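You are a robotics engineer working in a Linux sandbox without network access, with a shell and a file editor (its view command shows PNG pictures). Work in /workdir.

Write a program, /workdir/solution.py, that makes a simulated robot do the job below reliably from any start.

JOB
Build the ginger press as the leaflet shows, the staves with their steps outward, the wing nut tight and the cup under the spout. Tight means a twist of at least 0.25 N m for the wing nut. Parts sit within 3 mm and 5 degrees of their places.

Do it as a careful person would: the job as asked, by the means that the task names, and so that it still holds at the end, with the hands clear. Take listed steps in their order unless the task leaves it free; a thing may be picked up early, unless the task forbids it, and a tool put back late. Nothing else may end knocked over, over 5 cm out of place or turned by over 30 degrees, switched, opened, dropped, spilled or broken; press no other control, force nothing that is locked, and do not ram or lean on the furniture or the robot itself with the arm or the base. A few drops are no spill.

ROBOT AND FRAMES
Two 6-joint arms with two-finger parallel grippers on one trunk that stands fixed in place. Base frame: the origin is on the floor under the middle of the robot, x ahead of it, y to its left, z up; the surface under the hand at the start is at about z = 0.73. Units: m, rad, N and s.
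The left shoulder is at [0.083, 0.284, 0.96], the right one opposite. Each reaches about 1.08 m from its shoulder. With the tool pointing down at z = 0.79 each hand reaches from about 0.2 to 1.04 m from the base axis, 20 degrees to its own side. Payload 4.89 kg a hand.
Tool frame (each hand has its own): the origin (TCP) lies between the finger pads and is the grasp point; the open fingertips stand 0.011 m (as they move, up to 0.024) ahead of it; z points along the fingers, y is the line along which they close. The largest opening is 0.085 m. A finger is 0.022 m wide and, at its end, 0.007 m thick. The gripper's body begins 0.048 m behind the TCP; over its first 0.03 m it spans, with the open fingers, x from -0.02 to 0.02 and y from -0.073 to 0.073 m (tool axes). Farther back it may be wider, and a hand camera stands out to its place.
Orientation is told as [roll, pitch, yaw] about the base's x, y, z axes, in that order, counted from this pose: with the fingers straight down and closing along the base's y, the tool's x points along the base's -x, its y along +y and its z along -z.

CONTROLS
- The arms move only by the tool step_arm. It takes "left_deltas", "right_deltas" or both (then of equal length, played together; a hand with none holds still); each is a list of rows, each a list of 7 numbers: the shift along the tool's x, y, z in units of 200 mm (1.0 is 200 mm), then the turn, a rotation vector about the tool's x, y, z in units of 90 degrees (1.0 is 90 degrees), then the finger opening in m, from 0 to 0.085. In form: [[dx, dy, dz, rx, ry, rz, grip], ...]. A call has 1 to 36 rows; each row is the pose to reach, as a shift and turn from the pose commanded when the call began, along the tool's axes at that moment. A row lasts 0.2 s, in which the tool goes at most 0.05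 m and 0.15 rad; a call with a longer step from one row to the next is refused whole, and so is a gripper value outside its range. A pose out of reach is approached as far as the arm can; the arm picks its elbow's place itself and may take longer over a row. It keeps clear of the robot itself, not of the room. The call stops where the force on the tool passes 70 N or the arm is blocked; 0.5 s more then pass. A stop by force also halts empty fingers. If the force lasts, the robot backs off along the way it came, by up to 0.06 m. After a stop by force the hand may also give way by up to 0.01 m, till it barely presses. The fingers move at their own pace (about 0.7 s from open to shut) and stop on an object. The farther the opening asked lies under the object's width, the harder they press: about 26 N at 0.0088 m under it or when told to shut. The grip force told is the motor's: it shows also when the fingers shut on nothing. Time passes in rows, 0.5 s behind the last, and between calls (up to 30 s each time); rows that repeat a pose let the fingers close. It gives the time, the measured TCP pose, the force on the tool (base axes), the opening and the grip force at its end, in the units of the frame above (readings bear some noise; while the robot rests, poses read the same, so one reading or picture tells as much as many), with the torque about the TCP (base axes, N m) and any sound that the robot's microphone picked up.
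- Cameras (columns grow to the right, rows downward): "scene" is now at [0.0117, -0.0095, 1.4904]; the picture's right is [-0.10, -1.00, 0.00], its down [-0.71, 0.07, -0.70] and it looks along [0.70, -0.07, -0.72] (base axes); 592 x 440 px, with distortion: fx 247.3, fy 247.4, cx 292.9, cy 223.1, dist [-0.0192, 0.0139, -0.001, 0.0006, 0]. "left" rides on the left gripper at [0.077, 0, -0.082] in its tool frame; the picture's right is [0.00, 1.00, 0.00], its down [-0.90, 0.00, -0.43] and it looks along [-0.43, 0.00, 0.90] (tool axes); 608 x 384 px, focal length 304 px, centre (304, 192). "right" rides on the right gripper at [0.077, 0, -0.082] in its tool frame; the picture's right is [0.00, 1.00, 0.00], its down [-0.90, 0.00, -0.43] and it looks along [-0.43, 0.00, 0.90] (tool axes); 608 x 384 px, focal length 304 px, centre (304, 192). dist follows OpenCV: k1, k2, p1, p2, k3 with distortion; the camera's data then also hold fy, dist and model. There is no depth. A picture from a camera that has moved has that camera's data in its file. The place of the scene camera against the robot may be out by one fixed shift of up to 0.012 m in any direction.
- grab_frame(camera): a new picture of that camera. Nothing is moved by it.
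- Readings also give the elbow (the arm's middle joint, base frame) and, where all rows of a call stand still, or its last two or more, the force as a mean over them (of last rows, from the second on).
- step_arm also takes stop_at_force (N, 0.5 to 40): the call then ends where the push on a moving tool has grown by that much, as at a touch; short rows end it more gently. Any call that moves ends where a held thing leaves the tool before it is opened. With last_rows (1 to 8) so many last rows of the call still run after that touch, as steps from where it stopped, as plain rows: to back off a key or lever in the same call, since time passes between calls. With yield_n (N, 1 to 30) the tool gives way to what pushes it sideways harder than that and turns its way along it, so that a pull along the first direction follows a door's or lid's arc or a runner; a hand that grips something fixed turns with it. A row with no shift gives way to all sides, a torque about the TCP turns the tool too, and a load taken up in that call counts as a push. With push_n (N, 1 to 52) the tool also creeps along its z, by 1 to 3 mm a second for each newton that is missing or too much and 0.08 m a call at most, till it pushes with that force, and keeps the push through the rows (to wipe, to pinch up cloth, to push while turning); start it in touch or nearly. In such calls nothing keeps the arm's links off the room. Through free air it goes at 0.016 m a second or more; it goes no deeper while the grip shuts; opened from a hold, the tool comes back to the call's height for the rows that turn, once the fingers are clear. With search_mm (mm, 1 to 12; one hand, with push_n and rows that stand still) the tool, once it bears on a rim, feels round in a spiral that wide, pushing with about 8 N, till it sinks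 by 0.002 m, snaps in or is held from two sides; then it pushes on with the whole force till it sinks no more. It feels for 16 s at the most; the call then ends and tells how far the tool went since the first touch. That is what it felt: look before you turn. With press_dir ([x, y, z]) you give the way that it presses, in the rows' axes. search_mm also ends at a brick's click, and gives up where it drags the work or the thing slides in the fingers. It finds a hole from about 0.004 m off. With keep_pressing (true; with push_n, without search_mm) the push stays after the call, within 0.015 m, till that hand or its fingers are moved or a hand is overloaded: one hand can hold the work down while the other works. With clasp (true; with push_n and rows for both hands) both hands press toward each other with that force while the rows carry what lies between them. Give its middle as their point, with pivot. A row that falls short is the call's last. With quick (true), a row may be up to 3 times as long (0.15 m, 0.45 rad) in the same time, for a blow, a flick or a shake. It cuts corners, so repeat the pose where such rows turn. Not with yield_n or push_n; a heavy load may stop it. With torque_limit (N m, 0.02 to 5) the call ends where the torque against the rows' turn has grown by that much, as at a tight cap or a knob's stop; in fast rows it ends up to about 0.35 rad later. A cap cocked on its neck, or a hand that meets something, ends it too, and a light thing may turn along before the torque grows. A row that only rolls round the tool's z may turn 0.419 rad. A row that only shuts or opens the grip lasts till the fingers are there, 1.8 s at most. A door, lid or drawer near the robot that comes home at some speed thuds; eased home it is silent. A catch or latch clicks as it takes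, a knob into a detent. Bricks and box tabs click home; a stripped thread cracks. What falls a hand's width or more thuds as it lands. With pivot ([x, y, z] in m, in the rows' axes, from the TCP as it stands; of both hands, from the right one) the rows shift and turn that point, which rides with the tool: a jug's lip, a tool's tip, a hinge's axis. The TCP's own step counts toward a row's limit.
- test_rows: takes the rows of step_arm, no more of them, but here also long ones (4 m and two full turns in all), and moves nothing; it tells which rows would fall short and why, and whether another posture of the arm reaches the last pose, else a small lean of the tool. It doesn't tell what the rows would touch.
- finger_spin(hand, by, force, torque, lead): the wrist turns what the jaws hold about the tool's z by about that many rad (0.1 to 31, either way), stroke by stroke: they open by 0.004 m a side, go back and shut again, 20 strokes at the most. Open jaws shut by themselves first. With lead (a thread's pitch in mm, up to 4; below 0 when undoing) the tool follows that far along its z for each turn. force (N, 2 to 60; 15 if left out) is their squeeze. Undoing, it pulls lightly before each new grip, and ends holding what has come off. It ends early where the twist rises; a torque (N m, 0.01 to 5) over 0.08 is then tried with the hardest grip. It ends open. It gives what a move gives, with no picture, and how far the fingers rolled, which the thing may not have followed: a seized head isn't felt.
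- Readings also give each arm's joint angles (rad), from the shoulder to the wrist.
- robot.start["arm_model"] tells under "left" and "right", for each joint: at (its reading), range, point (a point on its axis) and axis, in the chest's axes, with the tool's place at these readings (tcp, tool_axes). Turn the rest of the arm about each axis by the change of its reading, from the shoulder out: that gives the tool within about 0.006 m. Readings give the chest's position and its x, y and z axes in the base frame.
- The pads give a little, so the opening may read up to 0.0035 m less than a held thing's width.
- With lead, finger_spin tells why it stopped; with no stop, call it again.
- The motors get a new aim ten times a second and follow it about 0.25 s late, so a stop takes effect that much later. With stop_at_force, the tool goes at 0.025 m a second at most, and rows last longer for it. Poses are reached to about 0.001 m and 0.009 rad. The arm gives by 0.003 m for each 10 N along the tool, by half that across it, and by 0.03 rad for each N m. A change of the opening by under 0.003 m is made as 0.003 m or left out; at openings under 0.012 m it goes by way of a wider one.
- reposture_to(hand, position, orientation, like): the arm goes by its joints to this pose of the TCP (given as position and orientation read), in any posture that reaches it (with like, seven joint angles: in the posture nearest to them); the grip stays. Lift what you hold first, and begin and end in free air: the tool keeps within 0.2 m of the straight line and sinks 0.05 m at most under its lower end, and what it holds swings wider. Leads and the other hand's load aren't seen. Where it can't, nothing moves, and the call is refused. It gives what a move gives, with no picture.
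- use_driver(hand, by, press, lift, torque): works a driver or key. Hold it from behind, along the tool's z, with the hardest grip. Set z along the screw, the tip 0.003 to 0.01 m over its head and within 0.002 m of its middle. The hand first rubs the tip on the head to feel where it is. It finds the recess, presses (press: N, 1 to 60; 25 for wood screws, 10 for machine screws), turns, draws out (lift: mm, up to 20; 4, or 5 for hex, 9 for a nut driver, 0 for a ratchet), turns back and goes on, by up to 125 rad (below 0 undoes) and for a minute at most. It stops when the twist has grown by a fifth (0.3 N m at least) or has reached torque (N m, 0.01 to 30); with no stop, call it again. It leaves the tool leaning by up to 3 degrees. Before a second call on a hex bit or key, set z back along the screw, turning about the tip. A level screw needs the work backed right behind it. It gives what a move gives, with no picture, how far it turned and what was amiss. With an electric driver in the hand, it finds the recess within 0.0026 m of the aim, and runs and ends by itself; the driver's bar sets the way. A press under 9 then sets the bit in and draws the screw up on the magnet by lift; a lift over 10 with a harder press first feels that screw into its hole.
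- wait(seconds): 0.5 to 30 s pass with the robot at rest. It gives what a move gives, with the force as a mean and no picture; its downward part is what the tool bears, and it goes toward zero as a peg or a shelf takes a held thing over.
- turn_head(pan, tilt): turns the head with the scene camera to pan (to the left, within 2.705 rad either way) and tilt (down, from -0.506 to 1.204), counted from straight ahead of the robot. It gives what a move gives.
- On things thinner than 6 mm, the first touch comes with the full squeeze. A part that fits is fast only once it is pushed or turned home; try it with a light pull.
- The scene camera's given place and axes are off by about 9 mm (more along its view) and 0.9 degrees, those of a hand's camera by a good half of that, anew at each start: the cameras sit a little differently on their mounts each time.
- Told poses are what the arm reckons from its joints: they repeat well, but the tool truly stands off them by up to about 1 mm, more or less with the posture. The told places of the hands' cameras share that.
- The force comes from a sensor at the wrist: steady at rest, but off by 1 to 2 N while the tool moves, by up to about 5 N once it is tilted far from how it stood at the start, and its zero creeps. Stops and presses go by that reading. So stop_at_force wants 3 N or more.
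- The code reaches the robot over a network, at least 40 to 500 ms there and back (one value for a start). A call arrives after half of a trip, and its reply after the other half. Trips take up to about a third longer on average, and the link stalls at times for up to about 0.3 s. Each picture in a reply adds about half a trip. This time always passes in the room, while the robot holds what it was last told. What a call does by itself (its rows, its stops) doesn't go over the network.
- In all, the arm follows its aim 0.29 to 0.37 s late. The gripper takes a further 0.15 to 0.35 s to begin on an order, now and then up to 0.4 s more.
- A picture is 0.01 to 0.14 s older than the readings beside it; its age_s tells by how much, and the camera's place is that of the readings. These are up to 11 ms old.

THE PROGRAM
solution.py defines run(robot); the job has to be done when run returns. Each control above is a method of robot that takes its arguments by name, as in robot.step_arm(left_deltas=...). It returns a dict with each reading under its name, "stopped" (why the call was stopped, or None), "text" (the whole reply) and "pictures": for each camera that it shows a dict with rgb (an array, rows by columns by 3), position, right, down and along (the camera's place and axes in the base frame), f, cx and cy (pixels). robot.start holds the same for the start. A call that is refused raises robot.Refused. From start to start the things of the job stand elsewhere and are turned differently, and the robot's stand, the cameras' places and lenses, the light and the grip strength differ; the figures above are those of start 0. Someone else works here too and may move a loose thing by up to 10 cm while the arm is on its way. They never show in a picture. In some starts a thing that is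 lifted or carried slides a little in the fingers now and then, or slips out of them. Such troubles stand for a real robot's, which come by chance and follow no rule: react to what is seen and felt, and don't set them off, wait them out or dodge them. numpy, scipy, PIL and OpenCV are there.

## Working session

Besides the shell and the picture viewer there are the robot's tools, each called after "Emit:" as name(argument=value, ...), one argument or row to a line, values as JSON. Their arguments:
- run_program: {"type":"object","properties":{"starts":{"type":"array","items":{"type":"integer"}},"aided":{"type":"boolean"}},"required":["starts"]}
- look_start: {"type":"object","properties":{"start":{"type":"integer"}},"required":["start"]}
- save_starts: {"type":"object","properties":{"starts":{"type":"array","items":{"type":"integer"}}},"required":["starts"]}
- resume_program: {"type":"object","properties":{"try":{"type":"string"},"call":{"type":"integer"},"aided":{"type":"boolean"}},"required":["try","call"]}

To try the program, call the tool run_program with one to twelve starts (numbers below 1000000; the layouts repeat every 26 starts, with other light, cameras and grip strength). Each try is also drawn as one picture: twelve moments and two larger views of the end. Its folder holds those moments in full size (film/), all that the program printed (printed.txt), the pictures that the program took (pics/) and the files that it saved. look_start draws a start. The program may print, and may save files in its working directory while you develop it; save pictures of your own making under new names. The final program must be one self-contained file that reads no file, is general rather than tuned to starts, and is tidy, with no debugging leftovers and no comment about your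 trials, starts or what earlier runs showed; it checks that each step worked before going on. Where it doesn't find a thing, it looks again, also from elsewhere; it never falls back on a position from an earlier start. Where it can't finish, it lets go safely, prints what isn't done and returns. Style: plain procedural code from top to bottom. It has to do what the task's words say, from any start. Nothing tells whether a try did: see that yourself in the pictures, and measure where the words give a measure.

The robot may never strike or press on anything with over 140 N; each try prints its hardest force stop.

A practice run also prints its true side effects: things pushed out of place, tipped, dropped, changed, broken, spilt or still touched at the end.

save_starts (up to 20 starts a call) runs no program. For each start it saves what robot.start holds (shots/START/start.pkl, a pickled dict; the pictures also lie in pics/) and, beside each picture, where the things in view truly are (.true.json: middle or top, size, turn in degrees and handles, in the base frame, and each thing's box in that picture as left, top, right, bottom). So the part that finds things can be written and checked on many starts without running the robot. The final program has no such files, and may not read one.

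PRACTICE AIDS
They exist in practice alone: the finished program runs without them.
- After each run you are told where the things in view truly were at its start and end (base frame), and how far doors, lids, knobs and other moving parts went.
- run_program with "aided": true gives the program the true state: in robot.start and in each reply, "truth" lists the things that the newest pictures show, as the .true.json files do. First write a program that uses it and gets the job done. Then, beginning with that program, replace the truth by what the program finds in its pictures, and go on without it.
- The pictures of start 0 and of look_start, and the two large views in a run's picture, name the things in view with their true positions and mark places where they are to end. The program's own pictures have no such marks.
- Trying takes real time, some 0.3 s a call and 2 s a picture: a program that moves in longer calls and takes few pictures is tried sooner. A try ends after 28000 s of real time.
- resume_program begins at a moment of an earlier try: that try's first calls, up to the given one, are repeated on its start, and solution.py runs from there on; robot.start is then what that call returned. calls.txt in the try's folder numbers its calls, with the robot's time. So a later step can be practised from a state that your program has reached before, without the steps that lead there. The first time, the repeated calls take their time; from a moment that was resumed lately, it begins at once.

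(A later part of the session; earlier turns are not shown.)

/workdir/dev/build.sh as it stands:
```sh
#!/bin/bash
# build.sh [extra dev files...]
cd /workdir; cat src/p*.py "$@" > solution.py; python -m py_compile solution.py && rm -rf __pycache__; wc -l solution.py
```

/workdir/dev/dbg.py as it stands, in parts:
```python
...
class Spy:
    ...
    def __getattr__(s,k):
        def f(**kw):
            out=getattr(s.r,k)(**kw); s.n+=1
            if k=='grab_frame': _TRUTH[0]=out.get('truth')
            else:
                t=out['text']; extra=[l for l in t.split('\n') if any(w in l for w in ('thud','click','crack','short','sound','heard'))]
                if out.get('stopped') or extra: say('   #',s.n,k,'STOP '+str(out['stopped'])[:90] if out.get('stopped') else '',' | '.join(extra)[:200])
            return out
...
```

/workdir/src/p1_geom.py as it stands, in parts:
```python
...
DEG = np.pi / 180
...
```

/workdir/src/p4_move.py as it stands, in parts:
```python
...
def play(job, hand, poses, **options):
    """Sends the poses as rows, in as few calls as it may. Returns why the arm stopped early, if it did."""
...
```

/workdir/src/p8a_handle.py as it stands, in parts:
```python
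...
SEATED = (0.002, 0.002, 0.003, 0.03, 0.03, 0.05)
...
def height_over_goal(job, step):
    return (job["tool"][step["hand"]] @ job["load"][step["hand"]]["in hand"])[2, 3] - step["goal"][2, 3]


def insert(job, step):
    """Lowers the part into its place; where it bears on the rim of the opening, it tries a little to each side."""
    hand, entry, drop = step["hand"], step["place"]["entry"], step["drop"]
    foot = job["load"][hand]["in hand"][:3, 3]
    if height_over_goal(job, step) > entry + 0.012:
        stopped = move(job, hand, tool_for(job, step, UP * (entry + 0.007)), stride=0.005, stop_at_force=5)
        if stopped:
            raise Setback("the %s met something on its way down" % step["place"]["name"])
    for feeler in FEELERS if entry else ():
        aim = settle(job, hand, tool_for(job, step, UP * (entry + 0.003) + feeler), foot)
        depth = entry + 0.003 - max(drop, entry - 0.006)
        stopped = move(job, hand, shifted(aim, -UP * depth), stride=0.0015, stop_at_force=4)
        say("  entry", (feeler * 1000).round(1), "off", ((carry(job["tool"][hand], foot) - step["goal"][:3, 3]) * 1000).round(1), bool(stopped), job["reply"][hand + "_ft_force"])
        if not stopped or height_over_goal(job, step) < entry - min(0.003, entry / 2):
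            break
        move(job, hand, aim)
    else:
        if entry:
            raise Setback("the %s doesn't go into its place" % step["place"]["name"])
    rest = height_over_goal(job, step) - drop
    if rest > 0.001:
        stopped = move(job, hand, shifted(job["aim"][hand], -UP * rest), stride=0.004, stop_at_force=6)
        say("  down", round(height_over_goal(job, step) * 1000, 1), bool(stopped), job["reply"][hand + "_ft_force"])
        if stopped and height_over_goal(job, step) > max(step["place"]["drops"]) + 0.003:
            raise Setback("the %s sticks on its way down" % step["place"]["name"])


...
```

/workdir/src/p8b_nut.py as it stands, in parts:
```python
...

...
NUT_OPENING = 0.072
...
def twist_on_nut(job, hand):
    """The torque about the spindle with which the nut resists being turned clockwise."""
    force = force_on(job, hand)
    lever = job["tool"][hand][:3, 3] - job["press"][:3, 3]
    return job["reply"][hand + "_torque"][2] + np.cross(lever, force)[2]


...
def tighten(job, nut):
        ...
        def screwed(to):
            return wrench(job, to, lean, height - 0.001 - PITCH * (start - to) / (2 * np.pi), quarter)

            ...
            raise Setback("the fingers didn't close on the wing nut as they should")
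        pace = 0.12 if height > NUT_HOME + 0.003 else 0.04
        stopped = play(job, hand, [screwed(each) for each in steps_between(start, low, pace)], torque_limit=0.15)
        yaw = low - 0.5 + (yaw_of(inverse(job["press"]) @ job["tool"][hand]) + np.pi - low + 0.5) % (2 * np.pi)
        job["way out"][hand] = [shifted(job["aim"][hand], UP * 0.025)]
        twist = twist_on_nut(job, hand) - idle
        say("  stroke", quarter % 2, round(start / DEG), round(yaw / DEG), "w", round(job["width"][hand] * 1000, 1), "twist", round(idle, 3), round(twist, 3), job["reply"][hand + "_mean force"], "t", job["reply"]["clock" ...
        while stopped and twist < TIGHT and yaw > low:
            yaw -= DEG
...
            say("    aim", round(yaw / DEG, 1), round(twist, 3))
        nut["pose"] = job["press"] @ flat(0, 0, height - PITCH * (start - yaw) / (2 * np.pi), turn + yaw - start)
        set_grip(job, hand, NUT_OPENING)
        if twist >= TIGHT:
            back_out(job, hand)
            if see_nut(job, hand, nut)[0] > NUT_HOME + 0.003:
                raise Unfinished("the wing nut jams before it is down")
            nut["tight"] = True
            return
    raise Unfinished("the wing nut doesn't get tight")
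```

```bash
cd /workdir && grep -v "anchor\|    v" $(ls -d runs/*start10 | tail -1)/out.txt | cut -c1-170
```

```text
wing nut t=924 call 452 press l c=0.37 w=24.0 at [0, 0, 12] lean 15/15 up0 sp 200/84 roll -28/5 op 42.0 drop -1.0 rel 42.0
  seen wing nut 0.69 [0.8, 0.5, 0.1] [0.0, 0.0, -2.2]
  grip 24.0 23.9 42.0 [-0.4, 0.0, 0.5] [0.4, 0.1, 0.2]
  in hand 2 0.7 0.7 [-0.7, 0.7, 0.2] [-1.0, 0.2, -0.4] foot [0.8, 0.7, 0.0] w 23.9
   # 470 step_arm STOP stopped in row 5 (left hand): the force on the tool changed by as much as was asked; the commanded pose now lies on the row's line, as far along as
  entry [0.0, 0.0, 0.0] off [0.2, 0.1, 0.5] True [0.3, -0.7, 0.5]
   # 473 step_arm STOP stopped in row 5 (left hand): the force on the tool changed by as much as was asked; the commanded pose now lies on the row's line, as far along as
  entry [1.2, 0.0, 0.0] off [1.0, -0.3, 1.9] True [-0.1, -0.2, -0.1]
   # 476 step_arm STOP stopped in row 5 (left hand): the force on the tool changed by as much as was asked; the commanded pose now lies on the row's line, as far along as
  entry [0.0, 1.2, 0.0] off [0.4, 0.1, 0.7] True [-0.6, -2.2, -3.5]
   # 479 step_arm STOP stopped in row 5 (left hand): the force on the tool changed by as much as was asked; the commanded pose now lies on the row's line, as far along as
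  entry [-1.2, 0.0, 0.0] off [-0.1, 0.1, 0.8] True [3.5, -1.3, -2.2]
   # 484 step_arm STOP stopped in row 5 (left hand): the force on the tool changed by as much as was asked; the commanded pose now lies on the row's line, as far along as
  entry [-0.0, -1.2, 0.0] off [-0.0, 0.3, 1.1] True [0.4, 0.4, 0.8]
   # 488 step_arm STOP stopped in row 5 (left hand): the force on the tool changed by as much as was asked; the commanded pose now lies on the row's line, as far along as
  entry [2.4, 0.0, 0.0] off [1.5, -0.1, 3.7] True [-1.1, -0.1, -0.3]
   # 492 step_arm STOP stopped in row 5 (left hand): the force on the tool changed by as much as was asked; the commanded pose now lies on the row's line, as far along as
  entry [1.2, 2.1, 0.0] off [0.4, 1.3, 3.2] True [-0.5, -1.2, 0.3]
   # 496 step_arm STOP stopped in row 5 (left hand): the force on the tool changed by as much as was asked; the commanded pose now lies on the row's line, as far along as
  entry [-1.2, 2.1, 0.0] off [-1.0, 1.7, 3.6] True [0.6, -0.4, 1.1]
   # 500 step_arm STOP stopped in row 5 (left hand): the force on the tool changed by as much as was asked; the commanded pose now lies on the row's line, as far along as
  entry [-2.4, 0.0, 0.0] off [-3.0, 0.1, 4.7] True [0.3, -0.4, 1.0]
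   # 504 step_arm STOP stopped in row 5 (left hand): the force on the tool changed by as much as was asked; the commanded pose now lies on the row's line, as far along as
  entry [-1.2, -2.1, 0.0] off [-1.3, -1.1, 3.5] True [1.1, 1.1, 0.1]
   # 509 step_arm STOP stopped in row 5 (left hand): the force on the tool changed by as much as was asked; the commanded pose now lies on the row's line, as far along as
  entry [1.2, -2.1, 0.0] off [1.2, -2.5, 4.7] True [0.2, -0.2, 0.6]
SETBACK the wing nut doesn't go into its place
set down wing nut [0.678, -0.08, 0.73]
  in hand 1 0.68 0.68 [1.7, -0.3, -0.8] [-0.8, 0.9, 0.4] foot [-1.8, 1.0, 0.3] w 23.9
  down 1.5 False [0.6, 0.1, 1.4]
wing nut t=1023 call 519 press l c=0.32 w=24.0 at [0, 0, 12] lean 15/15 up0 sp 198/84 roll 0/5 op 42.0 drop -1.0 rel 42.0
  seen wing nut 0.69 [2.7, -0.4, 0.1] [-0.0, 0.0, 0.2]
  grip 24.0 23.9 42.0 [-0.1, -0.6, 0.3] [-0.1, 0.2, 0.6]
  in hand 2 0.74 0.74 [-0.3, 0.5, 0.5] [-0.8, 0.2, 0.1] foot [0.6, 0.6, -0.4] w 23.9
   # 536 step_arm STOP stopped in row 6 (left hand): the force on the tool changed by as much as was asked; the commanded pose now lies on the row's line, as far along as
  entry [0.0, 0.0, 0.0] off [-0.3, 0.0, 0.8] True [0.4, -0.2, 0.8]
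   # 539 step_arm STOP stopped in row 5 (left hand): the force on the tool changed by as much as was asked; the commanded pose now lies on the row's line, as far along as
  entry [1.2, 0.0, 0.0] off [0.1, 0.0, 0.9] True [-3.0, 0.5, -3.2]
   # 543 step_arm STOP stopped in row 6 (left hand): the force on the tool changed by as much as was asked; the commanded pose now lies on the row's line, as far along as
  entry [0.0, 1.2, 0.0] off [-0.2, 0.9, 3.2] True [0.4, -1.5, 0.5]
   # 547 step_arm STOP stopped in row 5 (left hand): the force on the tool changed by as much as was asked; the commanded pose now lies on the row's line, as far along as
  entry [-1.2, 0.0, 0.0] off [-0.2, 0.1, 1.0] True [0.4, 0.0, 0.9]
   # 550 step_arm STOP stopped in row 5 (left hand): the force on the tool changed by as much as was asked; the commanded pose now lies on the row's line, as far along as
  entry [-0.0, -1.2, 0.0] off [-0.3, 0.1, 1.4] True [1.0, 0.3, 0.8]
   # 554 step_arm STOP stopped in row 5 (left hand): the force on the tool changed by as much as was asked; the commanded pose now lies on the row's line, as far along as
  entry [2.4, 0.0, 0.0] off [1.2, 0.1, 3.9] True [-1.0, -0.3, -0.4]
   # 558 step_arm STOP stopped in row 5 (left hand): the force on the tool changed by as much as was asked; the commanded pose now lies on the row's line, as far along as
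  entry [1.2, 2.1, 0.0] off [1.1, 1.2, 4.1] True [-0.2, -1.3, -0.1]
   # 562 step_arm STOP stopped in row 4 (left hand): the force on the tool changed by as much as was asked; the commanded pose now lies on the row's line, as far along as
  entry [-1.2, 2.1, 0.0] off [-1.5, 2.5, 4.9] True [0.4, 0.2, 1.4]
   # 565 step_arm STOP stopped in row 5 (left hand): the force on the tool changed by as much as was asked; the commanded pose now lies on the row's line, as far along as
  entry [-2.4, 0.0, 0.0] off [-0.6, 0.2, 1.5] True [3.6, -0.5, -2.8]
   # 569 step_arm STOP stopped in row 5 (left hand): the force on the tool changed by as much as was asked; the commanded pose now lies on the row's line, as far along as
  entry [-1.2, -2.1, 0.0] off [-0.7, -1.5, 4.2] True [0.6, 0.5, 0.7]
   # 573 step_arm STOP stopped in row 5 (left hand): the force on the tool changed by as much as was asked; the commanded pose now lies on the row's line, as far along as
  entry [1.2, -2.1, 0.0] off [1.0, -2.4, 5.2] True [0.2, -0.6, 0.9]
SETBACK the wing nut doesn't go into its place
set down wing nut [0.678, -0.08, 0.73]
  in hand 1 0.7 0.7 [1.3, -0.2, 0.0] [-1.0, 1.2, 0.3] foot [-1.3, 0.8, -0.3] w 23.9
  down 1.8 False [0.9, -0.4, -0.3]
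wing nut t=1103 call 583 press l c=0.32 w=24.0 at [0, 0, 12] lean 15/15 up0 sp 198/84 roll 0/5 op 42.0 drop -1.0 rel 42.0
  seen wing nut 0.7 [1.1, 0.7, 0.1] [0.1, -0.0, 0.2]
  grip 24.0 23.9 41.6 [-0.1, -0.1, 0.4] [-0.5, -0.4, 0.4]
  in hand 2 0.66 0.66 [-0.8, 0.9, 0.5] [-0.6, 0.3, -0.1] foot [1.1, 0.8, -0.3] w 23.9
   # 598 step_arm STOP stopped in row 5 (left hand): the force on the tool changed by as much as was asked; the commanded pose now lies on the row's line, as far along as
  entry [0.0, 0.0, 0.0] off [0.1, 0.2, 0.3] True [1.0, 0.2, 1.2]
   # 601 step_arm STOP stopped in row 5 (left hand): the force on the tool changed by as much as was asked; the commanded pose now lies on the row's line, as far along as
  entry [1.2, 0.0, 0.0] off [1.3, -0.0, 1.6] True [0.0, -0.2, 0.9]
   # 604 step_arm STOP stopped in row 5 (left hand): the force on the tool changed by as much as was asked; the commanded pose now lies on the row's line, as far along as
  entry [0.0, 1.2, 0.0] off [0.3, 0.7, 2.0] True [1.0, -1.7, -1.0]
   # 608 step_arm STOP stopped in row 5 (left hand): the force on the tool changed by as much as was asked; the commanded pose now lies on the row's line, as far along as
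  entry [-1.2, 0.0, 0.0] off [-0.7, 0.5, 2.9] True [0.3, 0.4, -0.8]
   # 611 step_arm STOP stopped in row 5 (left hand): the force on the tool changed by as much as was asked; the commanded pose now lies on the row's line, as far along as
  entry [-0.0, -1.2, 0.0] off [0.4, -0.9, 2.4] True [1.0, 1.4, 0.3]
   # 615 step_arm STOP stopped in row 5 (left hand): the force on the tool changed by as much as was asked; the commanded pose now lies on the row's line, as far along as
  entry [2.4, 0.0, 0.0] off [2.1, -0.1, 2.8] True [-1.2, 0.4, 0.2]
   # 619 step_arm STOP stopped in row 5 (left hand): the force on the tool changed by as much as was asked; the commanded pose now lies on the row's line, as far along as
  entry [1.2, 2.1, 0.0] off [0.2, 0.4, 2.1] True [2.1, -6.9, -2.6]
   # 623 step_arm STOP stopped in row 4 (left hand): the force on the tool changed by as much as was asked; the commanded pose now lies on the row's line, as far along as
  entry [-1.2, 2.1, 0.0] off [-1.3, 2.3, 4.9] True [0.3, 0.1, 1.5]
   # 626 step_arm STOP stopped in row 5 (left hand): the force on the tool changed by as much as was asked; the commanded pose now lies on the row's line, as far along as
  entry [-2.4, 0.0, 0.0] off [-1.2, 0.3, 3.6] True [1.5, -0.3, 0.1]
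   # 630 step_arm STOP stopped in row 5 (left hand): the force on the tool changed by as much as was asked; the commanded pose now lies on the row's line, as far along as
  entry [-1.2, -2.1, 0.0] off [-1.1, -2.3, 4.7] True [0.1, -0.3, 0.2]
   # 633 step_arm STOP stopped in row 5 (left hand): the force on the tool changed by as much as was asked; the commanded pose now lies on the row's line, as far along as
  entry [1.2, -2.1, 0.0] off [1.1, -1.3, 3.5] True [0.1, 1.4, 0.5]
SETBACK the wing nut doesn't go into its place
set down wing nut [0.678, -0.08, 0.73]
  in hand 1 0.68 0.68 [1.7, -0.9, -0.5] [-1.0, 2.2, 0.4] foot [-2.3, 0.6, -0.0] w 23.9
  down 1.7 False [0.0, 0.3, -0.2]
wing nut t=1180 call 643 press l c=0.32 w=24.0 at [0, 0, 12] lean 15/15 up0 sp 198/84 roll 0/5 op 42.0 drop -1.0 rel 42.0
  seen wing nut 0.69 [1.6, -2.0, 0.2] [0.0, -0.0, 0.6]
  grip 24.0 23.9 41.9 [0.1, -0.6, 0.2] [-0.1, -0.4, -0.5]
  in hand 2 0.68 0.68 [-1.2, 0.4, 0.4] [-0.7, 0.0, 0.0] foot [1.3, 0.2, -0.1] w 23.9
   # 659 step_arm STOP stopped in row 5 (left hand): the force on the tool changed by as much as was asked; the commanded pose now lies on the row's line, as far along as
  entry [0.0, 0.0, 0.0] off [0.2, -0.2, 0.2] True [1.0, -0.3, 0.8]
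   # 662 step_arm STOP stopped in row 5 (left hand): the force on the tool changed by as much as was asked; the commanded pose now lies on the row's line, as far along as
  entry [1.2, 0.0, 0.0] off [0.4, -0.4, 0.3] True [-0.6, -1.2, -3.8]
   # 665 step_arm STOP stopped in row 5 (left hand): the force on the tool changed by as much as was asked; the commanded pose now lies on the row's line, as far along as
  entry [0.0, 1.2, 0.0] off [0.2, 1.0, 2.9] True [0.4, -0.5, 1.2]
   # 668 step_arm STOP stopped in row 5 (left hand): the force on the tool changed by as much as was asked; the commanded pose now lies on the row's line, as far along as
  entry [-1.2, 0.0, 0.0] off [0.1, -0.2, 0.6] True [3.9, -3.1, -3.0]
   # 672 step_arm STOP stopped in row 5 (left hand): the force on the tool changed by as much as was asked; the commanded pose now lies on the row's line, as far along as
  entry [-0.0, -1.2, 0.0] off [0.1, -0.2, 0.5] True [-0.2, 0.7, 0.5]
   # 676 step_arm STOP stopped in row 5 (left hand): the force on the tool changed by as much as was asked; the commanded pose now lies on the row's line, as far along as
  entry [2.4, 0.0, 0.0] off [2.0, -0.0, 3.3] True [-1.1, 0.2, 0.1]
   # 679 step_arm STOP stopped in row 5 (left hand): the force on the tool changed by as much as was asked; the commanded pose now lies on the row's line, as far along as
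  entry [1.2, 2.1, 0.0] off [1.7, 2.6, 4.3] True [0.5, -0.4, 1.2]
   # 683 step_arm STOP stopped in row 5 (left hand): the force on the tool changed by as much as was asked; the commanded pose now lies on the row's line, as far along as
  entry [-1.2, 2.1, 0.0] off [-1.5, 2.7, 4.1] True [0.8, -0.2, 1.1]
   # 687 step_arm STOP stopped in row 5 (left hand): the force on the tool changed by as much as was asked; the commanded pose now lies on the row's line, as far along as
  entry [-2.4, 0.0, 0.0] off [-1.4, -0.1, 2.9] True [1.3, 0.3, 0.4]
   # 691 step_arm STOP stopped in row 5 (left hand): the force on the tool changed by as much as was asked; the commanded pose now lies on the row's line, as far along as
  entry [-1.2, -2.1, 0.0] off [-0.8, -1.7, 3.4] True [0.4, -0.1, -0.5]
   # 695 step_arm STOP stopped in row 5 (left hand): the force on the tool changed by as much as was asked; the commanded pose now lies on the row's line, as far along as
  entry [1.2, -2.1, 0.0] off [1.0, -1.3, 3.2] True [-0.3, 0.9, 0.3]
SETBACK the wing nut doesn't go into its place
set down wing nut [0.678, -0.08, 0.73]
  in hand 1 0.71 0.71 [1.8, -0.3, -0.8] [-0.5, 1.1, 0.3] foot [-2.0, 0.9, 0.3] w 23.9
  down 1.2 False [0.8, -0.4, 0.1]
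wing nut t=1259 call 705 press l c=0.32 w=24.0 at [0, 0, 12] lean 15/15 up0 sp 198/84 roll 0/5 op 42.0 drop -1.0 rel 42.0
  seen wing nut 0.71 [2.4, -1.0, 0.1] [0.1, -0.0, 0.4]
  grip 24.0 23.9 41.6 [0.1, 0.2, 0.9] [0.1, 0.2, -0.3]
  in hand 2 0.69 0.69 [-0.5, 0.6, -0.0] [-0.9, -0.0, 0.1] foot [0.6, 0.7, 0.1] w 23.9
   # 721 step_arm STOP stopped in row 5 (left hand): the force on the tool changed by as much as was asked; the commanded pose now lies on the row's line, as far along as
  entry [0.0, 0.0, 0.0] off [0.2, 0.1, 0.3] True [0.4, -0.2, 0.1]
   # 724 step_arm STOP stopped in row 5 (left hand): the force on the tool changed by as much as was asked; the commanded pose now lies on the row's line, as far along as
  entry [1.2, 0.0, 0.0] off [0.8, -0.0, 0.4] True [-0.3, -0.1, -3.2]
   # 727 step_arm STOP stopped in row 5 (left hand): the force on the tool changed by as much as was asked; the commanded pose now lies on the row's line, as far along as
  entry [0.0, 1.2, 0.0] off [0.3, -0.1, 0.4] True [1.0, -2.6, -0.3]
   # 731 step_arm STOP stopped in row 5 (left hand): the force on the tool changed by as much as was asked; the commanded pose now lies on the row's line, as far along as
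  entry [-1.2, 0.0, 0.0] off [-0.2, -0.1, 0.8] True [4.4, -1.3, -3.3]
   # 735 step_arm STOP stopped in row 5 (left hand): the force on the tool changed by as much as was asked; the commanded pose now lies on the row's line, as far along as
  entry [-0.0, -1.2, 0.0] off [-0.2, 0.1, 1.5] True [0.3, -1.2, -2.3]
   # 739 step_arm STOP stopped in row 5 (left hand): the force on the tool changed by as much as was asked; the commanded pose now lies on the row's line, as far along as
  entry [2.4, 0.0, 0.0] off [1.4, -0.2, 3.8] True [-1.3, 0.6, 0.3]
   # 743 step_arm STOP stopped in row 5 (left hand): the force on the tool changed by as much as was asked; the commanded pose now lies on the row's line, as far along as
  entry [1.2, 2.1, 0.0] off [1.2, 2.7, 4.9] True [0.9, -0.6, 0.7]
   # 746 step_arm STOP stopped in row 5 (left hand): the force on the tool changed by as much as was asked; the commanded pose now lies on the row's line, as far along as
  entry [-1.2, 2.1, 0.0] off [-0.9, 0.6, 2.1] True [2.1, -2.2, -1.6]
   # 751 step_arm STOP stopped in row 5 (left hand): the force on the tool changed by as much as was asked; the commanded pose now lies on the row's line, as far along as
  entry [-2.4, 0.0, 0.0] off [-1.4, 0.2, 2.3] True [3.3, 0.5, -0.9]
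   # 755 step_arm STOP stopped in row 5 (left hand): the force on the tool changed by as much as was asked; the commanded pose now lies on the row's line, as far along as
  entry [-1.2, -2.1, 0.0] off [-1.2, -2.7, 5.3] True [0.6, -0.1, 0.4]
   # 760 step_arm STOP stopped in row 4 (left hand): the force on the tool changed by as much as was asked; the commanded pose now lies on the row's line, as far along as
  entry [1.2, -2.1, 0.0] off [1.0, -2.3, 5.2] True [0.6, 0.3, 1.1]
SETBACK the wing nut doesn't go into its place
set down wing nut [0.678, -0.08, 0.73]
  in hand 1 0.71 0.71 [1.3, 0.1, -1.0] [-0.6, -0.4, 0.5] foot [-1.1, 0.9, 0.7] w 23.9
  down 2.4 False [0.3, 0.3, 1.8]
wing nut t=1341 call 770 press l c=0.32 w=24.0 at [0, 0, 12] lean 15/15 up0 sp 198/84 roll 0/5 op 42.0 drop -1.0 rel 42.0
  seen wing nut 0.67 [1.7, -2.0, 0.1] [0.0, -0.0, 0.3]
  grip 24.0 23.9 41.8 [0.4, -0.3, 0.7] [-0.2, -0.5, 0.4]
  in hand 2 0.71 0.71 [-0.5, 0.8, 0.5] [-0.5, 0.2, 0.1] foot [0.8, 0.7, -0.3] w 23.9
   # 783 step_arm STOP stopped in row 5 (left hand): the force on the tool changed by as much as was asked; the commanded pose now lies on the row's line, as far along as
  entry [0.0, 0.0, 0.0] off [0.6, -0.1, 0.4] True [0.0, -0.4, 0.5]
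   # 787 step_arm STOP stopped in row 5 (left hand): the force on the tool changed by as much as was asked; the commanded pose now lies on the row's line, as far along as
  entry [1.2, 0.0, 0.0] off [0.8, 0.0, 0.7] True [-0.3, -0.7, 0.0]
   # 791 step_arm STOP stopped in row 5 (left hand): the force on the tool changed by as much as was asked; the commanded pose now lies on the row's line, as far along as
  entry [0.0, 1.2, 0.0] off [0.4, 0.1, 0.9] True [1.3, -2.4, -0.7]
   # 795 step_arm STOP stopped in row 5 (left hand): the force on the tool changed by as much as was asked; the commanded pose now lies on the row's line, as far along as
  entry [-1.2, 0.0, 0.0] off [-0.6, -0.1, 2.9] True [0.8, -0.1, 0.9]
   # 799 step_arm STOP stopped in row 5 (left hand): the force on the tool changed by as much as was asked; the commanded pose now lies on the row's line, as far along as
  entry [-0.0, -1.2, 0.0] off [0.4, 0.0, 1.0] True [0.6, 2.4, -2.2]
   # 802 step_arm STOP stopped in row 5 (left hand): the force on the tool changed by as much as was asked; the commanded pose now lies on the row's line, as far along as
  entry [2.4, 0.0, 0.0] off [1.9, 0.2, 3.4] True [-2.9, 0.7, 0.2]
   # 806 step_arm STOP stopped in row 5 (left hand): the force on the tool changed by as much as was asked; the commanded pose now lies on the row's line, as far along as
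  entry [1.2, 2.1, 0.0] off [1.0, 1.1, 3.1] True [0.5, -0.9, -0.1]
   # 810 step_arm STOP stopped in row 5 (left hand): the force on the tool changed by as much as was asked; the commanded pose now lies on the row's line, as far along as
  entry [-1.2, 2.1, 0.0] off [0.1, 0.6, 2.3] True [2.2, -2.2, -1.1]
   # 814 step_arm STOP stopped in row 5 (left hand): the force on the tool changed by as much as was asked; the commanded pose now lies on the row's line, as far along as
  entry [-2.4, 0.0, 0.0] off [-1.8, 0.5, 3.4] True [0.2, 0.5, 0.6]
   # 819 step_arm STOP stopped in row 5 (left hand): the force on the tool changed by as much as was asked; the commanded pose now lies on the row's line, as far along as
  entry [-1.2, -2.1, 0.0] off [-0.2, -1.0, 3.6] True [1.3, 1.0, 0.7]
   # 823 step_arm STOP stopped in row 5 (left hand): the force on the tool changed by as much as was asked; the commanded pose now lies on the row's line, as far along as
  entry [1.2, -2.1, 0.0] off [0.8, -1.6, 4.5] True [0.6, 1.2, 0.7]
SETBACK the wing nut doesn't go into its place
set down wing nut [0.678, -0.08, 0.73]
  in hand 1 0.7 0.7 [1.8, -0.1, -1.1] [-0.6, -0.3, 0.5] foot [-1.6, 1.1, 0.6] w 23.9
  down 2.0 False [0.5, -0.3, 2.6]
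wing nut t=1421 call 833 press l c=0.32 w=24.0 at [0, 0, 12] lean 15/15 up0 sp 198/84 roll 0/5 op 42.0 drop -1.0 rel 42.0
  seen wing nut 0.72 [1.8, -1.1, 0.1] [0.0, -0.0, 0.3]
  grip 24.0 23.9 41.9 [0.5, -0.2, 0.5] [-0.0, 0.0, -0.6]
  in hand 2 0.68 0.68 [-0.9, 0.9, -0.1] [-0.8, -0.1, -0.1] foot [1.2, 0.8, 0.4] w 23.9
   # 847 step_arm STOP stopped in row 5 (left hand): the force on the tool changed by as much as was asked; the commanded pose now lies on the row's line, as far along as
  entry [0.0, 0.0, 0.0] off [0.5, 0.3, 0.0] True [0.7, -0.1, 0.2]
  down 0.0 False [4.1, -1.2, 1.7]
  seated 2 [0.72, 0.74, 0.42] [0.3, -0.3, -0.1] [-0.1, 0.5, -0.5]
swing right 0.0 -71.6164 128.3836
  nut 0.75 z 106.8 dyaw -0.6
  stroke 1 74 -72 w 58.0 twist 0.032 0.031 [-3.12, -4.66, 3.25] t 1479.2
  nut 0.77 z 106.2 dyaw -0.1
  stroke 1 108 -72 w 58.0 twist 0.042 0.03 [-3.83, -5.39, 2.36] t 1501.3
  nut 0.75 z 105.3 dyaw 0.2
  stroke 1 109 -72 w 58.0 twist 0.031 0.041 [-3.44, -4.76, 4.49] t 1525.1
  nut 0.76 z 104.3 dyaw 0.2
  stroke 1 109 -72 w 58.0 twist 0.042 0.038 [-5.56, -5.25, 3.29] t 1547.6
  nut 0.77 z 103.2 dyaw 0.2
  stroke 1 108 -72 w 58.0 twist 0.041 0.042 [-3.61, -5.1, 2.19] t 1570.4
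  nut 0.76 z 102.4 dyaw 0.0
  stroke 1 108 -72 w 58.0 twist 0.051 0.033 [-3.15, -4.24, 2.3] t 1593.7
  nut 0.77 z 101.8 dyaw 0.1
  stroke 1 108 -72 w 58.0 twist 0.041 0.042 [-3.94, -4.74, 2.3] t 1616.7
  nut 0.77 z 101.0 dyaw 0.2
  stroke 1 108 -72 w 58.0 twist 0.051 0.021 [-3.62, -5.01, 2.59] t 1639.1
  nut 0.76 z 100.0 dyaw 0.1
  stroke 1 108 -72 w 58.0 twist 0.041 0.042 [-2.86, -4.76, 2.48] t 1662.4
  nut 0.77 z 99.3 dyaw 0.3
  stroke 1 108 -72 w 58.0 twist 0.041 0.042 [-3.52, -4.9, 4.26] t 1684.6
  nut 0.74 z 98.3 dyaw 0.2
  stroke 1 109 -72 w 58.0 twist 0.03 0.052 [-1.8, -4.72, 2.82] t 1718.7
  nut 0.73 z 97.4 dyaw 0.0
  stroke 1 108 -72 w 58.0 twist 0.042 0.023 [-1.5, -4.19, 3.12] t 1752.3
  nut 0.73 z 96.8 dyaw 0.4
   # 995 step_arm STOP stopped in row 13 (right hand): the torque grew by the amount asked; the commanded pose is now the measured one 
  stroke 1 109 81 w 58.0 twist 0.031 -0.061 [0.1, 1.07, 0.26] t 1772.0
    aim 79.7 0.146 [5.14, 4.76, 1.23]
    aim 78.2 0.147 [5.01, 4.61, 1.0]
    aim 76.7 0.207 [4.51, 4.3, 1.29]
    aim 75.7 0.177 [3.94, 4.02, 1.26]
    aim 74.7 0.078 [3.46, 4.17, 1.15]
    aim 73.2 0.068 [3.72, 3.85, 1.59]
    aim 71.7 0.068 [3.66, 4.08, 1.61]
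    aim 70.2 0.12 [3.84, 6.09, 2.35]
    aim 68.7 0.301 [3.9, 6.04, 1.08]
    aim 67.7 0.24 [3.5, 3.84, 1.19]
    aim 66.7 0.501 [3.15, 3.77, 0.75]
    strip 65.7 65.5 0.46 [3.44, 3.47, 1.52] 58.0
    strip 64.7 64.5 0.391 [3.33, 3.84, 0.18] 58.3
    strip 63.7 63.6 0.411 [3.19, 4.01, 0.46] 58.3
    strip 62.7 62.8 0.391 [4.15, 4.04, 0.69] 58.3
    strip 61.7 62.0 0.691 [3.85, 1.53, 0.23] 58.3
    strip 60.7 60.5 0.411 [4.25, 1.17, 0.0] 58.3
    strip 59.7 59.8 0.241 [4.5, 0.98, 0.07] 58.3
    strip 58.7 58.7 0.191 [4.19, 0.17, 0.26] 58.3
    strip 57.7 58.0 0.362 [5.18, 0.53, -0.49] 58.3
    strip 56.7 56.7 0.783 [5.17, 0.21, 0.25] 58.3
    strip 55.7 55.7 0.49 [1.52, 0.67, 0.1] 58.3
    strip 54.7 54.6 0.419 [-0.13, -0.04, -0.06] 58.3
    strip 53.7 53.6 0.158 [-0.7, 0.16, 0.24] 58.3
    strip 52.7 52.6 0.228 [-0.77, 0.23, -0.32] 58.3
    strip 51.7 51.5 0.228 [-0.46, 0.36, 0.04] 58.3
    strip 50.7 50.4 0.389 [-0.3, 0.15, -0.36] 58.3
    strip 49.7 49.2 0.459 [-0.31, 0.3, -0.45] 58.3
    strip 48.7 48.3 0.048 [-0.52, -0.14, -0.08] 58.3
    strip 47.7 47.4 0.209 [0.05, 0.29, 0.1] 58.0
    strip 46.7 45.7 -0.142 [-0.29, 0.71, -0.24] 58.0
    strip 45.7 45.0 -0.202 [-0.31, 0.63, -0.34] 58.0
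    strip 44.7 44.0 0.138 [-0.31, 0.96, -0.34] 57.6
    strip 43.7 42.9 -0.062 [-0.48, 0.72, -0.29] 57.6
    strip 42.7 41.8 -0.122 [-0.58, 0.67, 0.09] 57.2
    strip 41.7 40.5 -0.362 [-0.61, 0.64, 0.1] 57.2
    strip 40.7 40.3 -0.541 [-0.62, -1.98, 0.31] 56.8
    strip 39.7 39.7 -0.123 [-2.83, -1.76, -0.41] 56.8
    strip 38.7 38.6 -0.131 [0.7, -1.35, -0.48] 56.4
    strip 37.7 37.4 -0.401 [0.42, -1.66, 0.02] 56.0
    strip 36.7 36.6 0.029 [0.22, 0.87, 0.11] 56.0
    strip 35.7 35.4 -0.44 [0.3, 1.56, -0.46] 55.7
    strip 34.7 34.6 -0.04 [3.53, 1.57, -0.16] 55.3
    strip 33.7 33.4 -0.271 [0.28, 1.3, -0.04] 54.7
    strip 32.7 32.9 0.011 [-3.89, 0.8, 0.31] 45.2
   # 1087 step_arm STOP stopped in row 1 (right hand): the held thing left the tool; the commanded pose is now the measured one 
    strip 31.7 32.4 0.011 [-0.39, 1.23, -0.61] 45.2
    strip 30.7 30.8 -0.001 [-0.57, 0.87, -0.78] 45.2
    strip 29.7 29.8 0.009 [-0.37, 1.2, -0.77] 45.2
    strip 28.7 28.8 0.009 [-0.4, 1.07, -0.73] 45.2
    strip 27.7 27.8 0.009 [0.1, 1.04, -0.98] 45.2
    strip 26.7 26.8 0.019 [-0.34, 0.94, -0.57] 45.2
  nut 0.78 z 96.8 dyaw 7.6
cup t=1890 call 1102 press r c=0.47 w=48.0 at [0, 0, 26] lean 15/15 up0 sp 397/133 roll 5/65 op 66.0 drop 1.5 rel 66.0
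  seen cup 0.58 [2.0, 0.5, -0.1] [-0.0, -0.0, -0.8]
  grip 48.0 47.7 20.1 [-1.0, 1.0, 0.0] [-0.3, 0.2, -0.6]
  in hand 2 0.58 0.62 [-1.3, 0.1, -0.2] [-0.3, 0.5, 0.0] foot [-0.0, 1.0, 0.5] w 47.7
  in hand 2 0.61 0.61 [-0.1, 0.8, 1.0] [0.5, -2.8, 0.0] foot [-0.1, 1.8, -0.8] w 47.7
  in hand 2 0.6 0.6 [-0.0, -0.5, -0.3] [0.2, 0.2, -0.0] foot [0.5, -0.3, 0.3] w 47.7
  in hand 2 0.66 0.66 [-0.1, 0.1, -0.1] [-0.4, 1.9, 0.2] foot [-0.6, -0.8, 0.1] w 47.7
  down 1.8 False [-0.4, 0.9, 0.3]
  seated 2 [0.73, 0.67, 0.63] [-0.4, -1.8, 2.3] [1.8, -0.5, -0.3]
DONE 1954.0
```

```bash
cd /workdir
python - <<'E'
def sub(path, old, new):
    s=open(path).read(); assert s.count(old)==1,(path,old,s.count(old)); open(path,'w').write(s.replace(old,new))
sub('src/p8a_handle.py','height_over_goal(job, step) < entry - 0.003:','height_over_goal(job, step) < entry - min(0.003, entry / 2):')
sub('src/p8b_nut.py','''        if twist >= TIGHT and job.get("strip"):
            job["strip"](job, hand, screwed, yaw, idle)
''','')
sub('src/p8b_nut.py','''            yaw -= (1 if twist > 0.15 else 1.5) * DEG
            play(job, hand, [screwed(yaw)])
            twist = twist_on_nut(job, hand) - idle
''','''            yaw -= DEG
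            peaked = play(job, hand, [screwed(yaw)], torque_limit=TWIST_LIMIT - twist)
            twist = TWIST_LIMIT if peaked else twist_on_nut(job, hand) - idle
''')
sub('src/p8b_nut.py','PITCH, TIGHT = 0.00175, 0.4','PITCH, TIGHT, TWIST_LIMIT = 0.00175, 0.36, 0.6')
sub('src/p8b_nut.py','''round(twist, 3), job["reply"][hand + "_mean force"])
        nut''','''round(twist, 3))
        nut''')
sub('dev/dbg.py',"str(out['stopped'])[:150]","str(out['stopped'])[:90]")
E
cat > dev/sum.py <<'E'
import sys,glob,re
for d in sorted(glob.glob(f'/workdir/runs/{sys.argv[1]}_start*'),key=lambda d:int(d.split('start')[-1])):
    try: L=open(d+'/out.txt').read().split('\n')
    except FileNotFoundError: print(d,'no out'); continue
    cur='';ev=[];feel=0;noobs=0;n=0
    for l in L:
        m=re.match(r'(\w[\w ]+?) t=(\d+) call (\d+) (\S+)',l)
        if m:
            cur=f'{m[1]}@{m[3]}'; n+=1
            if 'table' in m[4] and m[1]!='wing nut': ev.append(cur+':relay')
        elif l.startswith('SETBACK'): ev.append(cur+':'+l[8:70].replace('the ',''))
        elif l.startswith('NOT SEATED') or l.startswith('UNFINISHED') or l.startswith('DONE') or 'Error' in l: ev.append(cur+':'+l[:110])
        elif 'heard' in l: ev.append(cur+':'+l[l.index('heard'):][:30])
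        elif l.startswith('  entry') and not l.startswith('  entry [0.0, 0.0, 0.0]'): feel+=1
        elif 'no observer' in l: noobs+=1
    print(d.split('/')[-1],f'takes {n} feelers {feel} noobs {noobs} |',' ; '.join(ev))
E
dev/build.sh dev/dbg.py
```

```text
1859 solution.py
```

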